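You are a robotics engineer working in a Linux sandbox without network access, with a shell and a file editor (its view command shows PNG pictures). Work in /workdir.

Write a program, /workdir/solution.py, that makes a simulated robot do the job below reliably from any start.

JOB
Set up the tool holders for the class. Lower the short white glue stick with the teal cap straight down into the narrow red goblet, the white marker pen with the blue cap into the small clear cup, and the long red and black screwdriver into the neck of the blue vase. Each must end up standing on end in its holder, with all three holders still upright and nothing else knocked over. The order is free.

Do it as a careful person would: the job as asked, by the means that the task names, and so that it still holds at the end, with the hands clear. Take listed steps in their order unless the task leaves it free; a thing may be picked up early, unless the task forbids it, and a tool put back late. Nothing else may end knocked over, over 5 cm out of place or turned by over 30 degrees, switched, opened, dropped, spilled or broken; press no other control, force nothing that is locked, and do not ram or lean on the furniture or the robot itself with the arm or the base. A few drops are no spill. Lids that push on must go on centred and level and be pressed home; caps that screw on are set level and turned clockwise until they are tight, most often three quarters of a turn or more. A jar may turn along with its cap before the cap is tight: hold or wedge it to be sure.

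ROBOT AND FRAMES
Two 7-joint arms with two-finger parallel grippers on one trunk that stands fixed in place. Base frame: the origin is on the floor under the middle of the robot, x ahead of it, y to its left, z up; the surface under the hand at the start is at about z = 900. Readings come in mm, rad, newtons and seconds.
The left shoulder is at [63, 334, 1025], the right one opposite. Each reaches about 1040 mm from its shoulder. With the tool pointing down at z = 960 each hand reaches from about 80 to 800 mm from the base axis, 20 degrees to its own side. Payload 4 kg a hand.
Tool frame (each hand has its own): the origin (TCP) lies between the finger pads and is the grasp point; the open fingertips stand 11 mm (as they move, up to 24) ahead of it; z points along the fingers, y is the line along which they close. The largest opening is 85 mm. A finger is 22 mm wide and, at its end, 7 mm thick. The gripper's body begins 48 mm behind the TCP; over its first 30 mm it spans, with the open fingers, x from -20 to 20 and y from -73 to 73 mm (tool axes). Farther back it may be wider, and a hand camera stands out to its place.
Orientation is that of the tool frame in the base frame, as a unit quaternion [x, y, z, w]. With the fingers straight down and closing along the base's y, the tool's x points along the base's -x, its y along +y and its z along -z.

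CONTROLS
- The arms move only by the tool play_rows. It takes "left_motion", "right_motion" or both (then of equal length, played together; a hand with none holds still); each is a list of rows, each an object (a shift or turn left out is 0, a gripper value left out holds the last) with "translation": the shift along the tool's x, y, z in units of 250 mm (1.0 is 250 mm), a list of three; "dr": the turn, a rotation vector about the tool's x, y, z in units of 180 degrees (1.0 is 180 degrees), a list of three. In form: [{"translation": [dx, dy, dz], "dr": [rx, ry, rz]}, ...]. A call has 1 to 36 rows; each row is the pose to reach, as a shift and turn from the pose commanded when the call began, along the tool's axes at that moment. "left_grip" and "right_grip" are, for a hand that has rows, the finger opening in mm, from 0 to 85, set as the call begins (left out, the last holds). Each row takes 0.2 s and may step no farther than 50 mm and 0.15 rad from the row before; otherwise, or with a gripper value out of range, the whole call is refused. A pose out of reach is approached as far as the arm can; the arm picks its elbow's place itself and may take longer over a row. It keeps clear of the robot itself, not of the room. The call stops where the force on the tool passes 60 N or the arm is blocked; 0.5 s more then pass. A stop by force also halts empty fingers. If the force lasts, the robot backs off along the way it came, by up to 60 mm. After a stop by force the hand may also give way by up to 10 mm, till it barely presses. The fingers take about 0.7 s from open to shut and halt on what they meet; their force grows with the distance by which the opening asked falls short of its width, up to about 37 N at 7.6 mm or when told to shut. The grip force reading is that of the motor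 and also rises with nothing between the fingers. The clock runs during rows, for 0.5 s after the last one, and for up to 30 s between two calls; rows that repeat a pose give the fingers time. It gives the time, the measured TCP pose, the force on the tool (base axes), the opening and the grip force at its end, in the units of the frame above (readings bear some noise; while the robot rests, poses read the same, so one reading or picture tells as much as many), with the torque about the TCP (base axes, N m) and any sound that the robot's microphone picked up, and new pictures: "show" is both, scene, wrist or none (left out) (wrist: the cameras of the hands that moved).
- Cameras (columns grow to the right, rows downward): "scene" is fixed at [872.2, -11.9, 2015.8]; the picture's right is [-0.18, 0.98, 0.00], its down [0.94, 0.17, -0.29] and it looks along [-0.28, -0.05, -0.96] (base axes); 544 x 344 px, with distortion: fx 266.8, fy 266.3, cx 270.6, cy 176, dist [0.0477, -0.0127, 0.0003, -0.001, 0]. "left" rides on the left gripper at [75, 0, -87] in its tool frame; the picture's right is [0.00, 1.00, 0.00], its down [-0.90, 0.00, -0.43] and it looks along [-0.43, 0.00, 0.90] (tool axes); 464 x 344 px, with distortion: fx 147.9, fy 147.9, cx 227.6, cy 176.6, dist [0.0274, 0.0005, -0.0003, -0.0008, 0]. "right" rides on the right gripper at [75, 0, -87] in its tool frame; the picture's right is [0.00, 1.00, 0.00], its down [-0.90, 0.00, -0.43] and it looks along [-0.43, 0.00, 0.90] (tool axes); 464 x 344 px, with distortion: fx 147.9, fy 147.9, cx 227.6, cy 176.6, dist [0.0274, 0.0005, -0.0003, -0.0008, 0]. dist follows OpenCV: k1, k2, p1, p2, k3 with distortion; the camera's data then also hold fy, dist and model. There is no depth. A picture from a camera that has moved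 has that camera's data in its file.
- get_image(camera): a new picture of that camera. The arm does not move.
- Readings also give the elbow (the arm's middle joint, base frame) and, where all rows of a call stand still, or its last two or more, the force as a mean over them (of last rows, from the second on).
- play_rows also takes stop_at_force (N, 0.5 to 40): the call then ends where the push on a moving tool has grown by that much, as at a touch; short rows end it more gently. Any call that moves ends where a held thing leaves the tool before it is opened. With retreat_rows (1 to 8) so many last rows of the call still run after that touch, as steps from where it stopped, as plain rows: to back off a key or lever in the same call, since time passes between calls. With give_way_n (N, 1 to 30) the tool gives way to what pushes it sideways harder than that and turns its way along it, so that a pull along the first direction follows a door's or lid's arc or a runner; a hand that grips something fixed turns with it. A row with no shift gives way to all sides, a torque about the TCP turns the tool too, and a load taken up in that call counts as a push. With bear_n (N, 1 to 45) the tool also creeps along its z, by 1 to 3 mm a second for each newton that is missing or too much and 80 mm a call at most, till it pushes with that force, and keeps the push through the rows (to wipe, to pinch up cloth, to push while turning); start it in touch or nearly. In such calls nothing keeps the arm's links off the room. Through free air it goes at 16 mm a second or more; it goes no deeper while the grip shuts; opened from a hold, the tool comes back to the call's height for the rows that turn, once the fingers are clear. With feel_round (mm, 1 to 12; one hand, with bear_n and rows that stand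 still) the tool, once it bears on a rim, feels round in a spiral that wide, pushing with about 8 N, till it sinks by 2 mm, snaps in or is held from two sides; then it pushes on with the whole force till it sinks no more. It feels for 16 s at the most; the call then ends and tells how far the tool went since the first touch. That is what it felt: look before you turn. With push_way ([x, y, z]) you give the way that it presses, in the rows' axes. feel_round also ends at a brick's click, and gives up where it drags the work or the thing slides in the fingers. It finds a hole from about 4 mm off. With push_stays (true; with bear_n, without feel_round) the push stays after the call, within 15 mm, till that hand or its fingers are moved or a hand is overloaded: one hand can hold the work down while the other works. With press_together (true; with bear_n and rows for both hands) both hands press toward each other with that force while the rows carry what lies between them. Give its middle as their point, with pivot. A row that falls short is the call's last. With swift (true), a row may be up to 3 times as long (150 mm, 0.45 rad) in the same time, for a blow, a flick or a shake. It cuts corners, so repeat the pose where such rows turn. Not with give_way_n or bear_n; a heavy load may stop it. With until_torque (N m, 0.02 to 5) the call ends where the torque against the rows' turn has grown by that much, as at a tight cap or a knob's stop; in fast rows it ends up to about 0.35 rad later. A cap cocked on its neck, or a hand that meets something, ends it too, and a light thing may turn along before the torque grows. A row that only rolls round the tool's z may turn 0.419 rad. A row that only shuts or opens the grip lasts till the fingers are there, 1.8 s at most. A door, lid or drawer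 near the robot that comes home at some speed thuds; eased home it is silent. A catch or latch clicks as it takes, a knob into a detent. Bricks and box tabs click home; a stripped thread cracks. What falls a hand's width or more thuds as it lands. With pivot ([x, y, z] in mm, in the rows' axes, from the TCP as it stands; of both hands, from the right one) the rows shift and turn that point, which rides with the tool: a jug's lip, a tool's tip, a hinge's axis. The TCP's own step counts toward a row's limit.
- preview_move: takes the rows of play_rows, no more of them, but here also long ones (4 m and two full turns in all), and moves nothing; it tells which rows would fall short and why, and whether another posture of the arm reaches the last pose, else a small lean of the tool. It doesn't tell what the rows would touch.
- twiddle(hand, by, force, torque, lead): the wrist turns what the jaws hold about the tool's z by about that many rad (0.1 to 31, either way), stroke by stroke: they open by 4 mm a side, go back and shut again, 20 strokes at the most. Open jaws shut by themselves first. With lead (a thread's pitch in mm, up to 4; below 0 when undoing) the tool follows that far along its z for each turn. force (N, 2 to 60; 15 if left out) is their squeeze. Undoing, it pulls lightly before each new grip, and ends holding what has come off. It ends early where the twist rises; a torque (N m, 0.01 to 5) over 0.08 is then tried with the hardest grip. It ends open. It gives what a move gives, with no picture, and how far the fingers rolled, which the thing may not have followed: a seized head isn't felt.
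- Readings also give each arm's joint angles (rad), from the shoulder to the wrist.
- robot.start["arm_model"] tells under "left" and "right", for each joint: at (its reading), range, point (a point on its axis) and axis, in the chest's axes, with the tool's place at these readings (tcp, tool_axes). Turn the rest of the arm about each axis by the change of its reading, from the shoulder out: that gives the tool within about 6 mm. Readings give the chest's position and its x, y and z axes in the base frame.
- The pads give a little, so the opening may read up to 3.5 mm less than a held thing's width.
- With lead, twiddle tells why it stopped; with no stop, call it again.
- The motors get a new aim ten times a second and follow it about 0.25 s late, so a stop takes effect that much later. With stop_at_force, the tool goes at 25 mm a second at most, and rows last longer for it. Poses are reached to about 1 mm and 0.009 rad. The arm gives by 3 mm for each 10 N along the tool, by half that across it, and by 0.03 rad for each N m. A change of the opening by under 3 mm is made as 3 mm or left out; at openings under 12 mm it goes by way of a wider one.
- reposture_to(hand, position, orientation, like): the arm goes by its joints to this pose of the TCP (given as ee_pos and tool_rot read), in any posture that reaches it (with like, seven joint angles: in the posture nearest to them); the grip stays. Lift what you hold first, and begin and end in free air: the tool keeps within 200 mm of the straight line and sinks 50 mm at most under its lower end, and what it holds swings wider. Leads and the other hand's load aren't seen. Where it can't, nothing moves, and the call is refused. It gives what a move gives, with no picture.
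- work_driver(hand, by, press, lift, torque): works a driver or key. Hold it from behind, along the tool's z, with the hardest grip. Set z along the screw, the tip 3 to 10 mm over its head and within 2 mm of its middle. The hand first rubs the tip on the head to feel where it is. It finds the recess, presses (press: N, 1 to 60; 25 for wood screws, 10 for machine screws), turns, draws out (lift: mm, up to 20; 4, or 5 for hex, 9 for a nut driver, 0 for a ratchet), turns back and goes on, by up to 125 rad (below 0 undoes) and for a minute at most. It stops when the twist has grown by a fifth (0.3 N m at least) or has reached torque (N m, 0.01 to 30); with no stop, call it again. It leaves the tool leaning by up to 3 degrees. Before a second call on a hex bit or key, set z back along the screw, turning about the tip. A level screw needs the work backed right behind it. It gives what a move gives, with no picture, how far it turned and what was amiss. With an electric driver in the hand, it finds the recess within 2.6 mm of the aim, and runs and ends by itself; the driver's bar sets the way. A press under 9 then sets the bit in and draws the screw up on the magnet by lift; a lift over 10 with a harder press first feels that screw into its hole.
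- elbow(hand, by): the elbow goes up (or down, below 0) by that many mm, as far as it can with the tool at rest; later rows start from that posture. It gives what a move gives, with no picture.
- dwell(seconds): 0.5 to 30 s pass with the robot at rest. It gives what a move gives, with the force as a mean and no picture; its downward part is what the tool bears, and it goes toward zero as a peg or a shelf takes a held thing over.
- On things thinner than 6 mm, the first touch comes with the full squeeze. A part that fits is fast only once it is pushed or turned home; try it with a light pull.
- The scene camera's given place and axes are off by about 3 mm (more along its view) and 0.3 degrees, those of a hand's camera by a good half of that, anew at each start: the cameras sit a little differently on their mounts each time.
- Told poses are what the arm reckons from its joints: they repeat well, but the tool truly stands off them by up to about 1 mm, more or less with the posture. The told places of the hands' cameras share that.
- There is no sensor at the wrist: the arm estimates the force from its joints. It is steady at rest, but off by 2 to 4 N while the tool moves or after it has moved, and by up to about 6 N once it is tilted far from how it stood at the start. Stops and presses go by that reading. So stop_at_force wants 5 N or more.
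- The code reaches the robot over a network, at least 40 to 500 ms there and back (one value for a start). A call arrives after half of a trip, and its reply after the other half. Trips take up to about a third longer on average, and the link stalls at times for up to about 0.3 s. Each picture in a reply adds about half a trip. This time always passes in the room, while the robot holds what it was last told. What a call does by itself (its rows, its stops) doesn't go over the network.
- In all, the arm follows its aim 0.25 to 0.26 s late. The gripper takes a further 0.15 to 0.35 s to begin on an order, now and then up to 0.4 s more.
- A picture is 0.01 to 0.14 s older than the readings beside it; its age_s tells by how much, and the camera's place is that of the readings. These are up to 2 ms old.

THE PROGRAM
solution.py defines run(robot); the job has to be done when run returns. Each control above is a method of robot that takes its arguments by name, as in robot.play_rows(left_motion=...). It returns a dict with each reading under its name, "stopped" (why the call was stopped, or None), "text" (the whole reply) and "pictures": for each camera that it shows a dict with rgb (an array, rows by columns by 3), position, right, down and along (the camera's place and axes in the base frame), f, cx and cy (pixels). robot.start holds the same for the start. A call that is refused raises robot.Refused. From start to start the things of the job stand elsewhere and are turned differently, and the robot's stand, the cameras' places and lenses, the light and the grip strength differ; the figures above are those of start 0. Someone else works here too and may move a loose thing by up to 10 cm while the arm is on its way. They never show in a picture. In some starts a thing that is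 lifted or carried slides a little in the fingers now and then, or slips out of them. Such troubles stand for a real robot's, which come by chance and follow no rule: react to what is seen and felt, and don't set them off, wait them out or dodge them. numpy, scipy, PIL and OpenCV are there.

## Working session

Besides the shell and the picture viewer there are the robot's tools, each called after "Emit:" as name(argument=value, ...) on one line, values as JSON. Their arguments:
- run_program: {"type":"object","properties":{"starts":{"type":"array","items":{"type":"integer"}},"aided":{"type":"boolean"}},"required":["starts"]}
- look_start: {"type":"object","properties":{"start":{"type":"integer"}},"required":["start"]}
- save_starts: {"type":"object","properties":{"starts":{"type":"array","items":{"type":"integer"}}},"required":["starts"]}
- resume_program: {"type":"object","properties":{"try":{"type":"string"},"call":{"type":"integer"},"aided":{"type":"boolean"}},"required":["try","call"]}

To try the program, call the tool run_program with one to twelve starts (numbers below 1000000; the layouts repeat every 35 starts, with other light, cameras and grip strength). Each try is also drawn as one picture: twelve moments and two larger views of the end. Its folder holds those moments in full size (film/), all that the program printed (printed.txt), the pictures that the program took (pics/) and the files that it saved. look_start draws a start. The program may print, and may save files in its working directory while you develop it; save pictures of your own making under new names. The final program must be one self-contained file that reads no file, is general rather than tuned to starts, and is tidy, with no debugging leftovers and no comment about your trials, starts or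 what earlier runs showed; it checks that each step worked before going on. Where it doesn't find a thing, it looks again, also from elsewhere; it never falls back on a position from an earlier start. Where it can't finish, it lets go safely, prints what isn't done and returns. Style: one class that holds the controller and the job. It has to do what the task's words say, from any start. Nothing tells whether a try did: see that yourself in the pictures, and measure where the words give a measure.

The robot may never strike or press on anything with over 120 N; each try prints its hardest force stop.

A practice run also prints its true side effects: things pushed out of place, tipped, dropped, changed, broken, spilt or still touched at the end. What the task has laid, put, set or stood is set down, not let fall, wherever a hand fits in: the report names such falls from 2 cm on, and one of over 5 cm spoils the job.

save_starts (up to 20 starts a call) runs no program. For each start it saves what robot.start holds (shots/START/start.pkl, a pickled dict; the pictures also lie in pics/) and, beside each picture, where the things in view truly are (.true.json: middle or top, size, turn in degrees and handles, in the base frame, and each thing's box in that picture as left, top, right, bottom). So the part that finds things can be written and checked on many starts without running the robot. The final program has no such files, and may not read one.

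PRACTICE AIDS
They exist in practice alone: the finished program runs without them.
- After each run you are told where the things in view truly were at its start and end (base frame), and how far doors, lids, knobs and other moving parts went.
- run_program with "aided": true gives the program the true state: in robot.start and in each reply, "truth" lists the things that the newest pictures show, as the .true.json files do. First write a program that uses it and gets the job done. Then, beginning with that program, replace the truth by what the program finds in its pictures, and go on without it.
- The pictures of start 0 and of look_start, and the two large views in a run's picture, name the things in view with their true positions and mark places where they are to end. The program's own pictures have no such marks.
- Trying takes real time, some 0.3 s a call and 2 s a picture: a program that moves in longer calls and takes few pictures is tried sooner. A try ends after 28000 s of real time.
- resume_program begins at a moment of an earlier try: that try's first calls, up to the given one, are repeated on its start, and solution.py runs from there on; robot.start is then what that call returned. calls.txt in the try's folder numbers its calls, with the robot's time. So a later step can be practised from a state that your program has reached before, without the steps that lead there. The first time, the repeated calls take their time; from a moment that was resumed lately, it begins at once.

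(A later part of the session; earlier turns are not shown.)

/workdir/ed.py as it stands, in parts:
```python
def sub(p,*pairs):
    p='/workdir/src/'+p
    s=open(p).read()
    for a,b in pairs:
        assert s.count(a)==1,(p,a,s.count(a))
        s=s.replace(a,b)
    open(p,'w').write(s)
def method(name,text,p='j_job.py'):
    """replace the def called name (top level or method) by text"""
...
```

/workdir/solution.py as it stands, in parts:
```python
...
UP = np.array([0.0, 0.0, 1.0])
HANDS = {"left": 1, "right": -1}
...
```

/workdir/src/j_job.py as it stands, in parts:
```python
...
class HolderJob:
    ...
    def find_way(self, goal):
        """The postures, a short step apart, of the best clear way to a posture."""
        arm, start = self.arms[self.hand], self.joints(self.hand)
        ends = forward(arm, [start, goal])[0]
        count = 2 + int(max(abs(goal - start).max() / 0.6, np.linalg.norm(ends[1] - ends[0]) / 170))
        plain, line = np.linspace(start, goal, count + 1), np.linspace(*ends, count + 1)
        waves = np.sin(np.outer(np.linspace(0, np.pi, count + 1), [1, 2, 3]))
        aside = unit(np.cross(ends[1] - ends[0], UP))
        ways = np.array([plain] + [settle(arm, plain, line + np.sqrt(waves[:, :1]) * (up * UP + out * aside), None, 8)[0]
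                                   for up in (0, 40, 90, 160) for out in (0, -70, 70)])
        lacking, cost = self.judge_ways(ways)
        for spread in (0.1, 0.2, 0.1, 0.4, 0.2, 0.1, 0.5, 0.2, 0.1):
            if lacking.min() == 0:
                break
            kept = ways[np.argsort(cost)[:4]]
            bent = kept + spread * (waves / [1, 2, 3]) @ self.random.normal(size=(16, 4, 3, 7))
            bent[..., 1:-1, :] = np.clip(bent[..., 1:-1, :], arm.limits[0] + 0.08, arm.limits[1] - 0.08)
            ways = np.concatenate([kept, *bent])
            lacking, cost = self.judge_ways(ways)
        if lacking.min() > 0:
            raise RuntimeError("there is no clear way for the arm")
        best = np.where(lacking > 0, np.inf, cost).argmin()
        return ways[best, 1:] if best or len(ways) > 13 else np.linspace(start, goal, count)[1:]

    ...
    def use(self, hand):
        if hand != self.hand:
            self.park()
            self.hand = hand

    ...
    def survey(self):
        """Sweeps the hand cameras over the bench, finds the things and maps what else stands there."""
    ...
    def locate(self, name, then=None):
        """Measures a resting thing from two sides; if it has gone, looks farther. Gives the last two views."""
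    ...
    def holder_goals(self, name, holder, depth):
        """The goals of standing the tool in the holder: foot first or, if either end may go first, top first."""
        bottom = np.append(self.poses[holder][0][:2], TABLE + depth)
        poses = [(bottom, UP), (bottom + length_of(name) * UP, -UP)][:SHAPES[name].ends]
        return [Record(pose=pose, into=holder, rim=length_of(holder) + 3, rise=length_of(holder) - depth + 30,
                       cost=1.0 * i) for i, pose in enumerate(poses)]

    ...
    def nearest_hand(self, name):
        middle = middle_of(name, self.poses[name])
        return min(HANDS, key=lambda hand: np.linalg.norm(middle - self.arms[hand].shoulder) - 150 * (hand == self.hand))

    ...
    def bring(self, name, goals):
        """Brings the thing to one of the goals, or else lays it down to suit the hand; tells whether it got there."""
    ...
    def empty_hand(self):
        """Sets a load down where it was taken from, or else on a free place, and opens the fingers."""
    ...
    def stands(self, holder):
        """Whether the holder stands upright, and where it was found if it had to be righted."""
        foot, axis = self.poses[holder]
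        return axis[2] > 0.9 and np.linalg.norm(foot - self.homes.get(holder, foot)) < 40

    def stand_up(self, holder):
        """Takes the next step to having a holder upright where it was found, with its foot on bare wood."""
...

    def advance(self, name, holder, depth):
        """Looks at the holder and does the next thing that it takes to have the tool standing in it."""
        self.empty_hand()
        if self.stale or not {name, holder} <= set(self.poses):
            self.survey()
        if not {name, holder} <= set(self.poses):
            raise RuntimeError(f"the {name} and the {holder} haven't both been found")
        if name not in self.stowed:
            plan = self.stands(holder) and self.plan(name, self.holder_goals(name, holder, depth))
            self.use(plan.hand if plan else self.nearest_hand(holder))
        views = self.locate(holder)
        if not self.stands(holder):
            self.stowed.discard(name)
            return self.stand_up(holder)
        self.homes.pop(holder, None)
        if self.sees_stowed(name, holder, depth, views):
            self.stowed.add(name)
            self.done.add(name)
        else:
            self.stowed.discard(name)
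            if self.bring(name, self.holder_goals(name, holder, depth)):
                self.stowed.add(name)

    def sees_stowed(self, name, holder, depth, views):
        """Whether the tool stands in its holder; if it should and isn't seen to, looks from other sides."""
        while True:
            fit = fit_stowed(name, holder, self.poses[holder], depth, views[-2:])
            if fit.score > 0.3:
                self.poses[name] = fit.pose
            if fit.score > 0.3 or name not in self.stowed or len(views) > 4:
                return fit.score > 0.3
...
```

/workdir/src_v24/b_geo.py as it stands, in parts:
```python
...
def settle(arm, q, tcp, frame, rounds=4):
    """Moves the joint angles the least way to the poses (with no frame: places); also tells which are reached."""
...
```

Emit:
run_program(starts=[27,28,29,30,31,32,33,34], aided=true)

```text
start 27: the program ran to its end; ended at 399 s after 236 calls; force stops 0; side effects: none; picture: runs/023_start27/film.png
truly, at the start (base frame, mm): marker pen middle [394.0, 207.0, 909.0], turned -120.0 degrees; rinsing cup middle [265.0, 441.0, 943.0], turned -97.0 degrees; glue stick middle [500.0, 525.0, 948.0], turned -108.0 degrees; faceted goblet middle [537.0, 799.0, 961.0], turned -71.0 degrees; cross screwdriver middle [339.0, 272.0, 915.0], turned 35.0 degrees; fluted vase middle [696.0, -47.0, 977.0], turned -73.0 degrees; owl figurine middle [508.0, 366.0, 930.0], turned -35.0 degrees; gnome figurine middle [549.0, 330.0, 937.0], turned -60.0 degrees; cracked beehive figurine middle [360.0, 573.0, 922.0], turned 97.0 degrees; small toad figurine middle [276.0, 568.0, 909.0], turned 71.0 degrees; cracked printed ball middle [242.0, 589.0, 917.0], turned 154.0 degrees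; penguin figurine middle [587.0, 288.0, 927.0], turned -25.0 degrees; toad figurine middle [316.0, 623.0, 920.0], turned -60.0 degrees; plywood tile middle [440.0, 575.0, 902.0], turned -45.0 degrees; large printer power switch middle [143.0, 592.0, 926.0], slid to 0.0 (shut 0.0, open 9.0)
truly, at the end (base frame, mm): marker pen middle [264.0, 440.0, 972.0], turned -52.0 degrees; rinsing cup middle [265.0, 441.0, 943.0], turned -96.0 degrees; glue stick middle [539.0, 798.0, 989.0], turned -109.0 degrees; faceted goblet middle [537.0, 799.0, 961.0], turned -71.0 degrees; cross screwdriver middle [634.0, -65.0, 1036.0], turned 155.0 degrees; fluted vase middle [637.0, -67.0, 977.0], turned -72.0 degrees; small toad figurine middle [276.0, 568.0, 909.0], turned 71.0 degrees; cracked printed ball middle [242.0, 589.0, 917.0], turned 154.0 degrees; cracked beehive figurine middle [360.0, 573.0, 922.0], turned 97.0 degrees; toad figurine middle [316.0, 623.0, 920.0], turned -60.0 degrees; owl figurine middle [508.0, 366.0, 930.0], turned -35.0 degrees; gnome figurine middle [549.0, 330.0, 937.0], turned -60.0 degrees; plywood tile middle [440.0, 575.0, 902.0], turned -45.0 degrees
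truly, parts that move: large printer power switch slides from 0 (shut) to 9 (open) mm: 0 at the start, 0 to 0 on the way, 0 at the end; print button slides from 0 (shut) to 2 (open) mm: -0 at the start, -0 to -0 on the way, -0 at the end; large printer heat button slides from 0 (shut) to 2 (open) mm: -0 at the start, -0 to -0 on the way, -0 at the end; print bed slides from 0 (shut) to 210 (open) mm: 0 at the start, 0 to 0 on the way, 0 at the end; model dial turns from -45 (shut) to 45 (open) degrees: 0 at the start, 0 to 0 on the way, 0 at the end; print head slides from -110 (shut) to 115 (open) mm: 0 at the start, 0 to 0 on the way, 0 at the end; kitchen scale tare button slides from 0 (shut) to 2 (open) mm: -0 at the start, -0 to -0 on the way, -0 at the end
   63   60 p14    !! REFUSED reposture_to it found no way there; nothing moved [0.16, -0.59, -0.58, 2.06, 0.45

start 28: the program ran to its end; ended at 382 s after 242 calls; force stops 0; side effects: none; picture: runs/023_start28/film.png
truly, at the start (base frame, mm): marker pen middle [512.0, 65.0, 909.0], turned 134.0 degrees; rinsing cup middle [482.0, 179.0, 943.0], turned -16.0 degrees; glue stick middle [642.0, 3.0, 948.0], turned -105.0 degrees; faceted goblet middle [987.0, 57.0, 961.0], turned -30.0 degrees; cross screwdriver middle [414.0, -105.0, 915.0], turned 37.0 degrees; fluted vase middle [458.0, -323.0, 977.0], turned 174.0 degrees; large printer power switch middle [520.0, 317.0, 926.0], slid to 0.0 (shut 0.0, open 9.0); gnome figurine middle [622.0, -155.0, 937.0], turned -105.0 degrees; owl figurine middle [618.0, -101.0, 930.0], turned -80.0 degrees; cracked printed ball middle [588.0, 245.0, 917.0], turned 109.0 degrees; small toad figurine middle [597.0, 206.0, 909.0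], turned 26.0 degrees; penguin figurine middle [619.0, -211.0, 927.0], turned -70.0 degrees; fox figurine middle [617.0, -271.0, 925.0], turned -100.0 degrees; cracked beehive figurine middle [660.0, 150.0, 922.0], turned 52.0 degrees
truly, at the end (base frame, mm): marker pen middle [481.0, 181.0, 972.0], turned 22.0 degrees; rinsing cup middle [482.0, 179.0, 943.0], turned -16.0 degrees; glue stick middle [986.0, 57.0, 989.0], turned -141.0 degrees; faceted goblet middle [987.0, 57.0, 961.0], turned -30.0 degrees; cross screwdriver middle [455.0, -321.0, 1034.0], turned 137.0 degrees; fluted vase middle [457.0, -324.0, 977.0], turned 176.0 degrees
truly, parts that move: large printer power switch slides from 0 (shut) to 9 (open) mm: 0 at the start, 0 to 0 on the way, 0 at the end; model dial turns from -45 (shut) to 45 (open) degrees: 0 at the start, 0 to 0 on the way, 0 at the end; print bed slides from 0 (shut) to 210 (open) mm: 0 at the start, 0 to 0 on the way, 0 at the end; large printer heat button slides from 0 (shut) to 2 (open) mm: -0 at the start, -0 to -0 on the way, -0 at the end; print button slides from 0 (shut) to 2 (open) mm: -0 at the start, -0 to -0 on the way, -0 at the end; small spray bottle trigger turns from 0 (shut) to 20 (open) degrees: -0 at the start, -0 to -0 on the way, -0 at the end

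start 29: the program ran to its end; ended at 376 s after 227 calls; force stops 0; side effects: none; picture: runs/023_start29/film.png
truly, at the start (base frame, mm): marker pen middle [644.0, 59.0, 909.0], turned 7.0 degrees; rinsing cup middle [521.0, 192.0, 943.0], turned -79.0 degrees; glue stick middle [787.0, 144.0, 948.0], turned 117.0 degrees; faceted goblet middle [863.0, 73.0, 961.0], turned -43.0 degrees; cross screwdriver middle [425.0, -37.0, 915.0], turned 145.0 degrees; fluted vase middle [420.0, -341.0, 977.0], turned -83.0 degrees; gnome figurine middle [622.0, -105.0, 937.0], turned -105.0 degrees; large printer power switch middle [520.0, 367.0, 926.0], slid to 0.0 (shut 0.0, open 9.0); penguin figurine middle [619.0, -161.0, 927.0], turned -70.0 degrees; owl figurine middle [618.0, -51.0, 930.0], turned -80.0 degrees; fox figurine middle [617.0, -221.0, 925.0], turned -100.0 degrees; cracked printed ball middle [588.0, 295.0, 917.0], turned 109.0 degrees; small toad figurine middle [597.0, 256.0, 909.0], turned 26.0 degrees; large printer heat button middle [482.0, 431.0, 924.0], slid to -0.0 (shut 0.0, open 2.0); chick figurine middle [622.0, -270.0, 920.0], turned -60.0 degrees
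truly, at the end (base frame, mm): marker pen middle [520.0, 193.0, 972.0], turned 72.0 degrees; rinsing cup middle [521.0, 192.0, 943.0], turned -79.0 degrees; glue stick middle [864.0, 74.0, 989.0], turned 107.0 degrees; faceted goblet middle [863.0, 73.0, 961.0], turned -43.0 degrees; cross screwdriver middle [418.0, -338.0, 1035.0], turned 112.0 degrees; fluted vase middle [420.0, -341.0, 977.0], turned -83.0 degrees; large printer heat button middle [482.0, 431.0, 924.0], slid to -0.0 (shut 0.0, open 2.0); large printer power switch middle [520.0, 367.0, 926.0], slid to 0.0 (shut 0.0, open 9.0); model dial middle [490.0, 576.0, 936.0], turned to 0.0 degrees (shut -45.0, open 45.0)
truly, parts that move: large printer power switch slides from 0 (shut) to 9 (open) mm: 0 at the start, 0 to 0 on the way, 0 at the end; large printer heat button slides from 0 (shut) to 2 (open) mm: -0 at the start, -0 to -0 on the way, -0 at the end; model dial turns from -45 (shut) to 45 (open) degrees: 0 at the start, 0 to 0 on the way, 0 at the end; print bed slides from 0 (shut) to 210 (open) mm: 0 at the start, 0 to 0 on the way, 0 at the end; print button slides from 0 (shut) to 2 (open) mm: -0 at the start, -0 to -0 on the way, -0 at the end; small spray bottle trigger turns from 0 (shut) to 20 (open) degrees: -0 at the start, -0 to -0 on the way, -0 at the end

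start 30: the program ran to its end; ended at 446 s after 277 calls; force stops 0; side effects: none; picture: runs/023_start30/film.png
truly, at the start (base frame, mm): marker pen middle [475.0, 54.0, 909.0], turned -17.0 degrees; rinsing cup middle [452.0, 211.0, 943.0], turned -28.0 degrees; glue stick middle [737.0, 180.0, 948.0], turned 157.0 degrees; faceted goblet middle [922.0, 134.0, 961.0], turned -95.0 degrees; cross screwdriver middle [363.0, -87.0, 915.0], turned -149.0 degrees; fluted vase middle [429.0, -359.0, 977.0], turned 4.0 degrees; gnome figurine middle [572.0, -105.0, 937.0], turned -105.0 degrees; owl figurine middle [568.0, -51.0, 930.0], turned -80.0 degrees; large printer power switch middle [470.0, 367.0, 926.0], slid to 0.0 (shut 0.0, open 9.0); penguin figurine middle [569.0, -161.0, 927.0], turned -70.0 degrees; fox figurine middle [567.0, -221.0, 925.0], turned -100.0 degrees; cracked printed ball middle [538.0, 295.0, 917.0], turned 109.0 degrees; large printer heat button middle [432.0, 431.0, 924.0], slid to -0.0 (shut 0.0, open 2.0); small toad figurine middle [547.0, 256.0, 909.0], turned 26.0 degrees; chick figurine middle [572.0, -270.0, 920.0], turned -60.0 degrees; cracked beehive figurine middle [610.0, 201.0, 922.0], turned 52.0 degrees
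truly, at the end (base frame, mm): marker pen middle [451.0, 211.0, 972.0], turned -171.0 degrees; rinsing cup middle [452.0, 211.0, 943.0], turned -28.0 degrees; glue stick middle [921.0, 134.0, 989.0], turned 105.0 degrees; faceted goblet middle [922.0, 134.0, 961.0], turned -95.0 degrees; cross screwdriver middle [428.0, -355.0, 1035.0], turned 87.0 degrees; fluted vase middle [429.0, -359.0, 977.0], turned 4.0 degrees; model dial middle [440.0, 576.0, 936.0], turned to 0.0 degrees (shut -45.0, open 45.0); cracked printed ball middle [538.0, 295.0, 917.0], turned 109.0 degrees; gold build plate middle [574.0, 493.0, 982.0], turned -90.0 degrees; print bed middle [575.0, 493.0, 975.0], slid to 0.0 (shut 0.0, open 210.0)
truly, parts that move: large printer power switch slides from 0 (shut) to 9 (open) mm: 0 at the start, 0 to 0 on the way, 0 at the end; large printer heat button slides from 0 (shut) to 2 (open) mm: -0 at the start, -0 to -0 on the way, -0 at the end; model dial turns from -45 (shut) to 45 (open) degrees: 0 at the start, 0 to 0 on the way, 0 at the end; print bed slides from 0 (shut) to 210 (open) mm: 0 at the start, 0 to 0 on the way, 0 at the end; print button slides from 0 (shut) to 2 (open) mm: -0 at the start, -0 to -0 on the way, -0 at the end; small spray bottle trigger turns from 0 (shut) to 20 (open) degrees: -0 at the start, -0 to -0 on the way, -0 at the end; print head slides from -110 (shut) to 115 (open) mm: 0 at the start, 0 to 0 on the way, 0 at the end
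  262  417 p42  Setback: something has been moved

start 31: the program ran to its end; ended at 418 s after 266 calls; force stops 0; side effects: none; picture: runs/023_start31/film.png
truly, at the start (base frame, mm): marker pen middle [525.0, 39.0, 909.0], turned -174.0 degrees; rinsing cup middle [462.0, 160.0, 943.0], turned 47.0 degrees; glue stick middle [757.0, 173.0, 948.0], turned -147.0 degrees; faceted goblet middle [919.0, 178.0, 961.0], turned -180.0 degrees; cross screwdriver middle [345.0, -51.0, 915.0], turned -96.0 degrees; fluted vase middle [378.0, -332.0, 977.0], turned -97.0 degrees; gnome figurine middle [572.0, -105.0, 937.0], turned -105.0 degrees; penguin figurine middle [569.0, -161.0, 927.0], turned -70.0 degrees; owl figurine middle [568.0, -51.0, 930.0], turned -80.0 degrees; fox figurine middle [567.0, -221.0, 925.0], turned -100.0 degrees; large printer power switch middle [470.0, 367.0, 926.0], slid to 0.0 (shut 0.0, open 9.0); small toad figurine middle [547.0, 256.0, 909.0], turned 26.0 degrees; cracked printed ball middle [538.0, 295.0, 917.0], turned 109.0 degrees; chick figurine middle [572.0, -270.0, 920.0], turned -60.0 degrees; cracked beehive figurine middle [610.0, 200.0, 922.0], turned 52.0 degrees; large printer heat button middle [432.0, 431.0, 924.0], slid to -0.0 (shut 0.0, open 2.0)
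truly, at the end (base frame, mm): marker pen middle [461.0, 160.0, 972.0], turned -45.0 degrees; rinsing cup middle [462.0, 160.0, 943.0], turned 47.0 degrees; glue stick middle [919.0, 178.0, 989.0], turned 176.0 degrees; faceted goblet middle [919.0, 178.0, 961.0], turned -180.0 degrees; cross screwdriver middle [374.0, -331.0, 1036.0], turned 155.0 degrees; fluted vase middle [378.0, -332.0, 977.0], turned -97.0 degrees; model dial middle [440.0, 576.0, 936.0], turned to 0.0 degrees (shut -45.0, open 45.0); cracked printed ball middle [538.0, 295.0, 917.0], turned 109.0 degrees; gold build plate middle [574.0, 493.0, 982.0], turned -90.0 degrees; chick figurine middle [572.0, -270.0, 920.0], turned -60.0 degrees; print bed middle [575.0, 493.0, 975.0], slid to 0.0 (shut 0.0, open 210.0)
truly, parts that move: large printer power switch slides from 0 (shut) to 9 (open) mm: 0 at the start, 0 to 0 on the way, 0 at the end; large printer heat button slides from 0 (shut) to 2 (open) mm: -0 at the start, -0 to -0 on the way, -0 at the end; model dial turns from -45 (shut) to 45 (open) degrees: 0 at the start, 0 to 0 on the way, 0 at the end; print bed slides from 0 (shut) to 210 (open) mm: 0 at the start, 0 to 0 on the way, 0 at the end; print button slides from 0 (shut) to 2 (open) mm: -0 at the start, -0 to -0 on the way, -0 at the end; print head slides from -110 (shut) to 115 (open) mm: 0 at the start, 0 to 0 on the way, 0 at the end
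  319  475 p55  Setback: something has been moved

start 32: the program ran to its end; ended at 380 s after 214 calls; force stops 0; side effects: none; picture: runs/023_start32/film.png
truly, at the start (base frame, mm): marker pen middle [529.0, -46.0, 909.0], turned 142.0 degrees; rinsing cup middle [409.0, 49.0, 943.0], turned -116.0 degrees; glue stick middle [695.0, -57.0, 948.0], turned 60.0 degrees; faceted goblet middle [813.0, -59.0, 961.0], turned -38.0 degrees; cross screwdriver middle [329.0, -202.0, 915.0], turned -175.0 degrees; fluted vase middle [311.0, -555.0, 977.0], turned -172.0 degrees; cracked printed ball middle [488.0, 195.0, 917.0], turned 109.0 degrees; small toad figurine middle [497.0, 156.0, 909.0], turned 26.0 degrees; large printer power switch middle [420.0, 267.0, 926.0], slid to 0.0 (shut 0.0, open 9.0); cracked beehive figurine middle [560.0, 100.0, 922.0], turned 52.0 degrees; gnome figurine middle [522.0, -205.0, 937.0], turned -105.0 degrees; print button middle [382.0, 303.0, 924.0], slid to -0.0 (shut 0.0, open 2.0); toad figurine middle [564.0, 167.0, 920.0], turned -105.0 degrees; penguin figurine middle [519.0, -261.0, 927.0], turned -70.0 degrees; owl figurine middle [518.0, -151.0, 930.0], turned -80.0 degrees; yellow filament strand middle [642.0, 377.0, 1249.0]
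truly, at the end (base frame, mm): marker pen middle [406.0, 49.0, 972.0], turned -10.0 degrees; rinsing cup middle [409.0, 49.0, 943.0], turned -116.0 degrees; glue stick middle [812.0, -60.0, 989.0], turned 30.0 degrees; faceted goblet middle [813.0, -59.0, 961.0], turned -38.0 degrees; cross screwdriver middle [310.0, -551.0, 1035.0], turned 105.0 degrees; fluted vase middle [311.0, -555.0, 977.0], turned -172.0 degrees; large printer heat button middle [382.0, 331.0, 924.0], slid to -0.0 (shut 0.0, open 2.0); print button middle [382.0, 303.0, 924.0], slid to -0.0 (shut 0.0, open 2.0); model dial middle [390.0, 476.0, 936.0], turned to 0.0 degrees (shut -45.0, open 45.0); large printer power switch middle [420.0, 267.0, 926.0], slid to 0.0 (shut 0.0, open 9.0); gold build plate middle [524.0, 393.0, 982.0], turned -90.0 degrees; print bed middle [525.0, 393.0, 975.0], slid to 0.0 (shut 0.0, open 210.0); fox figurine middle [517.0, -321.0, 925.0], turned -100.0 degrees; chick figurine middle [522.0, -370.0, 920.0], turned -60.0 degrees; yellow filament strand middle [642.0, 377.0, 1249.0]; penguin figurine middle [519.0, -261.0, 927.0], turned -70.0 degrees
truly, parts that move: large printer power switch slides from 0 (shut) to 9 (open) mm: 0 at the start, 0 to 0 on the way, 0 at the end; print button slides from 0 (shut) to 2 (open) mm: -0 at the start, -0 to -0 on the way, -0 at the end; large printer heat button slides from 0 (shut) to 2 (open) mm: -0 at the start, -0 to -0 on the way, -0 at the end; print bed slides from 0 (shut) to 210 (open) mm: 0 at the start, 0 to 0 on the way, 0 at the end; model dial turns from -45 (shut) to 45 (open) degrees: 0 at the start, 0 to 0 on the way, 0 at the end; small spray bottle trigger turns from 0 (shut) to 20 (open) degrees: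 -0 at the start, -0 to -0 on the way, -0 at the end

start 33: the program ran to its end; ended at 417 s after 256 calls; force stops 0; side effects: none; picture: runs/023_start33/film.png
truly, at the start (base frame, mm): marker pen middle [471.0, -22.0, 909.0], turned -135.0 degrees; rinsing cup middle [620.0, -6.0, 943.0], turned 98.0 degrees; glue stick middle [779.0, 24.0, 948.0], turned -29.0 degrees; faceted goblet middle [915.0, 176.0, 961.0], turned -18.0 degrees; cross screwdriver middle [335.0, -235.0, 915.0], turned -93.0 degrees; fluted vase middle [464.0, -452.0, 977.0], turned 87.0 degrees; gnome figurine middle [572.0, -155.0, 937.0], turned -105.0 degrees; penguin figurine middle [569.0, -211.0, 927.0], turned -70.0 degrees; owl figurine middle [568.0, -101.0, 930.0], turned -80.0 degrees; large printer power switch middle [470.0, 317.0, 926.0], slid to 0.0 (shut 0.0, open 9.0); cracked printed ball middle [538.0, 245.0, 917.0], turned 109.0 degrees; fox figurine middle [567.0, -271.0, 925.0], turned -100.0 degrees; small toad figurine middle [547.0, 206.0, 909.0], turned 26.0 degrees; chick figurine middle [572.0, -320.0, 920.0], turned -60.0 degrees; cracked beehive figurine middle [610.0, 150.0, 922.0], turned 52.0 degrees; large printer heat button middle [432.0, 381.0, 924.0], slid to -0.0 (shut 0.0, open 2.0)
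truly, at the end (base frame, mm): marker pen middle [619.0, -7.0, 972.0], turned -107.0 degrees; rinsing cup middle [620.0, -6.0, 943.0], turned 98.0 degrees; glue stick middle [916.0, 174.0, 989.0], turned 14.0 degrees; faceted goblet middle [915.0, 176.0, 961.0], turned -18.0 degrees; cross screwdriver middle [460.0, -452.0, 1036.0], turned 176.0 degrees; fluted vase middle [464.0, -452.0, 977.0], turned 87.0 degrees; large printer power switch middle [470.0, 317.0, 926.0], slid to 0.0 (shut 0.0, open 9.0); model dial middle [440.0, 526.0, 936.0], turned to 0.0 degrees (shut -45.0, open 45.0); gold build plate middle [574.0, 443.0, 982.0], turned -90.0 degrees; print bed middle [575.0, 443.0, 975.0], slid to 0.0 (shut 0.0, open 210.0); chick figurine middle [572.0, -320.0, 920.0], turned -60.0 degrees; fox figurine middle [567.0, -271.0, 925.0], turned -100.0 degrees; cracked printed ball middle [538.0, 245.0, 917.0], turned 109.0 degrees
truly, parts that move: large printer power switch slides from 0 (shut) to 9 (open) mm: 0 at the start, 0 to 0 on the way, 0 at the end; large printer heat button slides from 0 (shut) to 2 (open) mm: -0 at the start, -0 to -0 on the way, -0 at the end; model dial turns from -45 (shut) to 45 (open) degrees: 0 at the start, 0 to 0 on the way, 0 at the end; print bed slides from 0 (shut) to 210 (open) mm: 0 at the start, 0 to 0 on the way, 0 at the end; print button slides from 0 (shut) to 2 (open) mm: -0 at the start, -0 to -0 on the way, -0 at the end; print head slides from -110 (shut) to 115 (open) mm: 0 at the start, 0 to 0 on the way, 0 at the end

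start 34: the program ran to its end; ended at 408 s after 232 calls; force stops 0; side effects: none; picture: runs/023_start34/film.png
truly, at the start (base frame, mm): marker pen middle [599.0, -58.0, 909.0], turned 40.0 degrees; rinsing cup middle [457.0, 31.0, 943.0], turned -143.0 degrees; glue stick middle [735.0, -49.0, 948.0], turned -119.0 degrees; faceted goblet middle [812.0, -16.0, 961.0], turned 125.0 degrees; cross screwdriver middle [385.0, -207.0, 915.0], turned 32.0 degrees; fluted vase middle [421.0, -391.0, 977.0], turned -61.0 degrees; large printer power switch middle [470.0, 267.0, 926.0], slid to 0.0 (shut 0.0, open 9.0); cracked printed ball middle [538.0, 195.0, 917.0], turned 109.0 degrees; small toad figurine middle [547.0, 156.0, 909.0], turned 26.0 degrees; cracked beehive figurine middle [610.0, 100.0, 922.0], turned 52.0 degrees; gnome figurine middle [572.0, -205.0, 937.0], turned -105.0 degrees; owl figurine middle [568.0, -151.0, 930.0], turned -80.0 degrees; toad figurine middle [614.0, 167.0, 920.0], turned -105.0 degrees; penguin figurine middle [569.0, -261.0, 927.0], turned -70.0 degrees; yellow filament strand middle [692.0, 376.0, 1249.0]; fox figurine middle [567.0, -321.0, 925.0], turned -100.0 degrees
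truly, at the end (base frame, mm): marker pen middle [460.0, 32.0, 972.0], turned 83.0 degrees; rinsing cup middle [457.0, 31.0, 943.0], turned -143.0 degrees; glue stick middle [813.0, -15.0, 989.0], turned -116.0 degrees; faceted goblet middle [812.0, -16.0, 961.0], turned 125.0 degrees; cross screwdriver middle [420.0, -388.0, 1035.0], turned 107.0 degrees; fluted vase middle [421.0, -391.0, 977.0], turned -61.0 degrees; large printer heat button middle [432.0, 331.0, 924.0], slid to -0.0 (shut 0.0, open 2.0); model dial middle [440.0, 476.0, 936.0], turned to 0.0 degrees (shut -45.0, open 45.0); large printer power switch middle [470.0, 267.0, 926.0], slid to 0.0 (shut 0.0, open 9.0); gold build plate middle [574.0, 393.0, 982.0], turned -90.0 degrees; print bed middle [575.0, 393.0, 975.0], slid to 0.0 (shut 0.0, open 210.0)
truly, parts that move: large printer power switch slides from 0 (shut) to 9 (open) mm: 0 at the start, 0 to 0 on the way, 0 at the end; model dial turns from -45 (shut) to 45 (open) degrees: 0 at the start, 0 to 0 on the way, 0 at the end; print bed slides from 0 (shut) to 210 (open) mm: 0 at the start, 0 to 0 on the way, 0 at the end; print head slides from -110 (shut) to 115 (open) mm: 0 at the start, 0 to 0 on the way, 0 at the end; print button slides from 0 (shut) to 2 (open) mm: -0 at the start, -0 to -0 on the way, -0 at the end; large printer heat button slides from 0 (shut) to 2 (open) mm: -0 at the start, -0 to -0 on the way, -0 at the end; small spray bottle trigger turns from 0 (shut) to 20 (open) degrees: -0 at the start, -0 to -0 on the way, -0 at the end
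```

```bash
cd /workdir; awk 'length>120{print FILENAME":"FNR": "$0}' src/[a-j]_*.py; grep -A3 REFUSED runs/023_start27/log.txt | cut -c1-250
```

```text
src/b_geo.py:132:             slope = np.concatenate([np.cross(axes, at[:, None] - joints) / 300, axes * (0.1 if frame is None else 1)], 2)
src/j_job.py:148:         ways = np.array([plain] + [settle(arm, plain, line + np.sqrt(waves[:, :1]) * (up * UP + out * aside), None, 8)[0]
src/j_job.py:495:         return min(HANDS, key=lambda hand: np.linalg.norm(middle - self.arms[hand].shoulder) - 150 * (hand == self.hand))
   63   60 p14    !! REFUSED reposture_to it found no way there; nothing moved [0.16, -0.59, -0.58, 2.06, 0.45, 1.91, -1.91] [0.45, -0.58, -0.43, 2.02, 0.34, 1.95, -1.98] [112, 373, 1150]
   78   75 p20   mount [1.8, -0.0, 0.6]
  107   99 p25   mount [-0.6, -0.6, 0.9]
  107  106 p25   find glue stick 23 [0.78, 0.53, 0.49, 0.46] at [502, 526, 949] tilt 0 ERR [1.6, 0.8, 0.7] truetilt 0
```

Emit:
resume_program(try="018_start7", call=909, aided=true)

```text
start 7: the program ran to its end; ended at 3023 s after 808 calls; force stops 0; side effects: none; picture: runs/024_start7/film.png
truly, at the start (base frame, mm): marker pen middle [626.0, -39.0, 909.0], turned 5.0 degrees; rinsing cup middle [443.0, 182.0, 943.0], turned 43.0 degrees; glue stick middle [586.0, 23.0, 948.0], turned 94.0 degrees; faceted goblet middle [907.0, 147.0, 961.0], turned 4.0 degrees; cross screwdriver middle [401.0, -90.0, 915.0], turned 65.0 degrees; fluted vase middle [424.0, -390.0, 977.0], turned -154.0 degrees; large printer power switch middle [470.0, 317.0, 926.0], slid to 0.0 (shut 0.0, open 9.0); small toad figurine middle [547.0, 206.0, 909.0], turned 26.0 degrees; cracked printed ball middle [538.0, 245.0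, 917.0], turned 109.0 degrees; gnome figurine middle [572.0, -155.0, 937.0], turned -105.0 degrees; owl figurine middle [568.0, -101.0, 930.0], turned -80.0 degrees; cracked beehive figurine middle [610.0, 150.0, 922.0], turned 52.0 degrees; penguin figurine middle [569.0, -211.0, 927.0], turned -70.0 degrees; toad figurine middle [614.0, 217.0, 920.0], turned -105.0 degrees; fox figurine middle [567.0, -271.0, 925.0], turned -100.0 degrees
truly, at the end (base frame, mm): marker pen middle [444.0, 184.0, 972.0], turned -25.0 degrees; rinsing cup middle [443.0, 182.0, 943.0], turned 43.0 degrees; glue stick middle [908.0, 148.0, 989.0], turned 75.0 degrees; faceted goblet middle [907.0, 147.0, 961.0], turned 4.0 degrees; cross screwdriver middle [420.0, -390.0, 1034.0], turned -169.0 degrees; fluted vase middle [424.0, -391.0, 977.0], turned -154.0 degrees; large printer heat button middle [432.0, 381.0, 924.0], slid to -0.0 (shut 0.0, open 2.0); large printer power switch middle [470.0, 317.0, 926.0], slid to 0.0 (shut 0.0, open 9.0); model dial middle [440.0, 526.0, 936.0], turned to 0.0 degrees (shut -45.0, open 45.0); gold build plate middle [574.0, 443.0, 982.0], turned -90.0 degrees; print bed middle [575.0, 443.0, 975.0], slid to 0.0 (shut 0.0, open 210.0); cracked printed ball middle [538.0, 245.0, 917.0], turned 109.0 degrees
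truly, parts that move: large printer power switch slides from 0 (shut) to 9 (open) mm: 0 at the start, 0 to 0 on the way, 0 at the end; small spray bottle trigger turns from 0 (shut) to 20 (open) degrees: -0 at the start, -0 to -0 on the way, -0 at the end; print bed slides from 0 (shut) to 210 (open) mm: 0 at the start, 0 to 0 on the way, 0 at the end; model dial turns from -45 (shut) to 45 (open) degrees: 0 at the start, 0 to 0 on the way, 0 at the end; print head slides from -110 (shut) to 115 (open) mm: 0 at the start, 0 to 0 on the way, 0 at the end; print button slides from 0 (shut) to 2 (open) mm: -0 at the start, -0 to -0 on the way, -0 at the end; large printer heat button slides from 0 (shut) to 2 (open) mm: -0 at the start, -0 to -0 on the way, -0 at the end
 2243 1688 p97  Setback: the screwdriver and the vase haven't both been found
 2390 1819 p122 Setback: the screwdriver and the vase haven't both been found
 2535 1944 p147 Setback: the screwdriver and the vase haven't both been found
 2683 2077 p174 Setback: the screwdriver and the vase haven't both been found
 2833 2235 p200 Setback: the screwdriver and the vase haven't both been found
 2984 2397 p227 Setback: the screwdriver and the vase haven't both been found
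 3022 2426 p228 Not done: the screwdriver wasn't seen standing in the vase
```

```bash
cd /workdir; ./lg.sh 024_start7 25 75 170 | grep -v "stays.*True\|spot .* True 1" | cut -c1-150 | head -60
cat > /tmp/e.py <<'E'
from ed import *
method('advance','''
    def advance(self, name, holder, depth):
        """Looks at the holder and does the next thing that it takes to have the tool standing in it."""
        self.empty_hand()
        if self.stale:
            self.survey()
        self.require(holder)
        if name not in self.stowed:
            plan = name in self.poses and self.stands(holder) and self.plan(name, self.holder_goals(name, holder, depth))
            self.use(plan.hand if plan else self.nearest_hand(holder))
        views = self.locate(holder)
        if not self.stands(holder):
            self.stowed.discard(name)
            return self.stand_up(holder)
        self.homes.pop(holder, None)
        if self.sees_stowed(name, holder, depth, views):
            self.stowed.add(name)
            self.done.add(name)
        else:
            self.stowed.discard(name)
            self.require(name)
            if self.bring(name, self.holder_goals(name, holder, depth)):
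                self.stowed.add(name)

    def require(self, name):
        """Calls for another survey if the thing hasn't been found yet."""
        if name not in self.poses:
            self.stale = True
            raise RuntimeError(f"the {name} hasn't been found")
'''.replace('''            plan = name in self.poses and self.stands(holder) and self.plan(name, self.holder_goals(name, holder, depth))
''','''            ready = name in self.poses and self.stands(holder)
            plan = ready and self.plan(name, self.holder_goals(name, holder, depth))
'''))
sub('b_geo.py',('''            slope = np.concatenate([np.cross(axes, at[:, None] - joints) / 300, axes * (0.1 if frame is None else 1)], 2)
''','''            turning = 0.1 * axes if frame is None else axes
            slope = np.concatenate([np.cross(axes, at[:, None] - joints) / 300, turning], 2)
'''))
sub('j_job.py',('''        ways = np.array([plain] + [settle(arm, plain, line + np.sqrt(waves[:, :1]) * (up * UP + out * aside), None, 8)[0]
                                   for up in (0, 40, 90, 160) for out in (0, -70, 70)])
''','''        bows = [np.sqrt(waves[:, :1]) * (up * UP + out * aside) for up in (0, 40, 90, 160) for out in (0, -70, 70)]
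        ways = np.array([plain] + [settle(arm, plain, line + bow, None, 8)[0] for bow in bows])
'''),
('if best or len(ways) > 13 else','if best or len(ways) > 1 + len(bows) else'),
('''        return min(HANDS, key=lambda hand: np.linalg.norm(middle - self.arms[hand].shoulder) - 150 * (hand == self.hand))
''','''        reach = {hand: np.linalg.norm(middle - arm.shoulder) for hand, arm in self.arms.items()}
        return min(HANDS, key=lambda hand: reach[hand] - 150 * (hand == self.hand))
'''))
E
PYTHONPATH=. python3 /tmp/e.py && ./build.sh final && grep -n -i "truth\|open(\|pickle\|start [0-9]\|trial\|debug" solution.py
```

```text
p25 mount [0.9,-0.0,-2.1]
p25 find glue stick 26 [0.82,0.4,0.32] at [857,62,915] tilt 90 ERR [1.5,-2.3,1.7] tt 90
p25 find goblet 26 [0.82,0.52,0.39,0.32] at [909,144,962] tilt 0 ERR [1.5,-2.7,1.3] tt 0
p25 find marker 26 [0.83,0.43] at [632,-48,911] tilt 90 ERR [-1.6,-0.1,1.9] tt 18
p25 find cup 26 [0.75,0.53,0.53,0.46] at [443,182,944] tilt 0 ERR [0.3,-0.4,0.6] tt 0
p25 find screwdriver 26 [0.18,0.18,0.16,0.13] at [486,818,913] tilt 87 ERR [66.3,1208.0,-121.0] tt 87
p25 find vase 26 [0.62,0.54,0.53,0.42] at [422,-391,979] tilt 0 ERR [-2.2,-0.4,1.8] tt 0
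p25 plan glue stick None
p27 spot goblet True 2 0.81/2.0 at [908,146,962] tilt 0 ERR [0.6,-1.3,0.6] tt 0
p27 stowedfit 0.03/0.62 at [912,158,988] tilt 16 ERR [55.6,94.2,75.2] tt 90
p27 plan glue stick None
p29 spot glue stick True 2 0.87/2.0 at [857,63,913] tilt 90 ERR [0.7,-0.8,-0.5] tt 90
p29 plan glue stick None
p29 plan glue stick left hold 70 h-29 p50 x0.6 bench [688,108,912] cost 24.1
p31 grip 25.3 25.2
p31 slide [854,48,1000] off [-0.4,0.9,-2.3] rot 0.004 F [-0.3,-0.6,0.8] q [0.44,0.94,0.44,0.8,-0.69,0.83,0.53]
p32 held 0.68/0.33 at [845,53,970] tilt 97 ERR [2.2,-2.7,-9.7] tt 90 moved 16.0 w 25.3
p32 carry [[807,-9,1035],[762,-19,1043],[718,-6,1039],[676,54,1008]] dq 1.6
p33 held 0.85/0.32 at [686,63,984] tilt 82 ERR [1.2,-2.1,-6.5] tt 84 moved 11.2 w 25.3
p35 held 0.81/0.33 at [688,60,966] tilt 90 ERR [1.4,-1.3,-6.8] tt 93 moved 0.4 w 25.3
p35 advanced glue stick False
p35 plan glue stick right hold 89 h60 p67 x0.3 goblet [908,146,941] cost 9.2
p37 spot goblet True 2 0.81/2.0 at [908,146,962] tilt 0 ERR [0.8,-1.1,0.6] tt 0
p37 stowedfit 0.02/0.73 at [923,161,997] tilt 7 ERR [233.7,100.8,79.8] tt 95
p37 plan glue stick right hold 89 h60 p67 x0.3 goblet [908,146,941] cost 8.0
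p39 spot glue stick True 2 0.75/2.0 at [690,60,918] tilt 95 ERR [1.0,-0.3,0.6] tt 95
p39 plan glue stick right hold 89 h66 p62 x0.4 goblet [908,146,941] cost 8.1
p41 grip 24.4 25.8
p42 held 0.92/0.80 at [689,59,988] tilt 96 ERR [0.4,-0.9,0.8] tt 95 moved 1.2 w 24.4
p42 carry [[738,42,1074],[788,74,1119],[839,107,1150],[889,139,1155]] dq 1.4
p43 held 0.62/0.79 at [910,147,1108] tilt 4 ERR [0.4,-1.7,0.5] tt 4 moved 6.2 w 24.4
p45 held 0.72/0.79 at [908,146,1085] tilt 0 ERR [0.0,-1.4,0.6] tt 1 moved 0.6 w 24.4
p46 advanced glue stick False
p48 spot goblet True 2 0.77/1.7 at [908,146,961] tilt 0 ERR [0.7,-1.1,0.3] tt 0
p48 stowedfit 0.85/0.63 at [911,145,989] tilt 5 ERR [2.7,-3.0,-0.3] tt 0
p48 advanced glue stick True
p48 plan marker None
p50 spot cup True 2 0.72/1.6 at [442,182,943] tilt 0 ERR [-1.0,0.0,0.1] tt 0
p50 stowedfit 0.08/2.00 at [412,167,954] tilt 24 ERR [-222.0,214.7,44.9] tt 18
p50 plan marker None
p52 spot marker True 2 0.84/2.0 at [632,-48,910] tilt 90 ERR [-2.2,-0.0,0.7] tt 18
p52 plan marker None
p52 plan marker left hold 67 h5 p80 x0.2 bench [501,-1,909] cost 7.6
p54 grip 16.7 25.7
p55 held 0.55/0.49 at [632,-49,979] tilt 90 ERR [-0.7,-0.5,1.3] tt 20 moved 1.8 w 16.7
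p55 carry [[586,-2,1038],[544,44,998]] dq 0.5
p56 held 0.63/0.50 at [547,47,979] tilt 90 ERR [-1.5,-0.1,1.0] tt 20 moved 1.3 w 16.7
p58 held 0.66/0.50 at [548,46,963] tilt 90 ERR [-0.8,-0.1,2.1] tt 20 moved 0.5 w 16.7
p58 advanced marker False
p58 plan marker left hold 28 h45 p40 x0.8 cup [442,182,1039] cost 4.1
p60 spot cup True 2 0.73/1.4 at [443,182,943] tilt 0 ERR [-0.2,0.3,-0.3] tt 0
p60 stowedfit 0.14/2.00 at [426,165,960] tilt 28 ERR [-123.1,118.0,50.9] tt 18
p60 plan marker left hold 28 h45 p40 x0.8 cup [443,182,1039] cost 4.2
p62 spot marker True 2 0.85/2.0 at [548,46,909] tilt 90 ERR [-1.1,-0.7,-0.3] tt 18
p62 plan marker left hold 28 h45 p40 x0.8 cup [443,182,1039] cost 4.0
p64 grip 16.7 25.9
p65 held 0.55/0.74 at [548,47,979] tilt 90 ERR [-1.1,-0.2,0.7] tt 19 moved 0.7 w 16.7
p65 carry [[480,67,1081],[456,131,1130],[431,195,1142]] dq 1.1
p66 held 0.63/0.74 at [443,182,1082] tilt 180 ERR [-0.3,-0.9,1.0] tt 90 moved 0.4 w 16.7
p68 held 0.67/0.75 at [443,183,1066] tilt 180 ERR [0.1,-1.0,1.8] tt 90 moved 0.2 w 16.7
1512 solution.py
```

```bash
cd /workdir && rm -rf src_v25 && cp -r src src_v25 && cp solution.py final_v25.py && md5sum solution.py
```

```text
336d5aedef4272b53396ca55e6572a86  solution.py
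```

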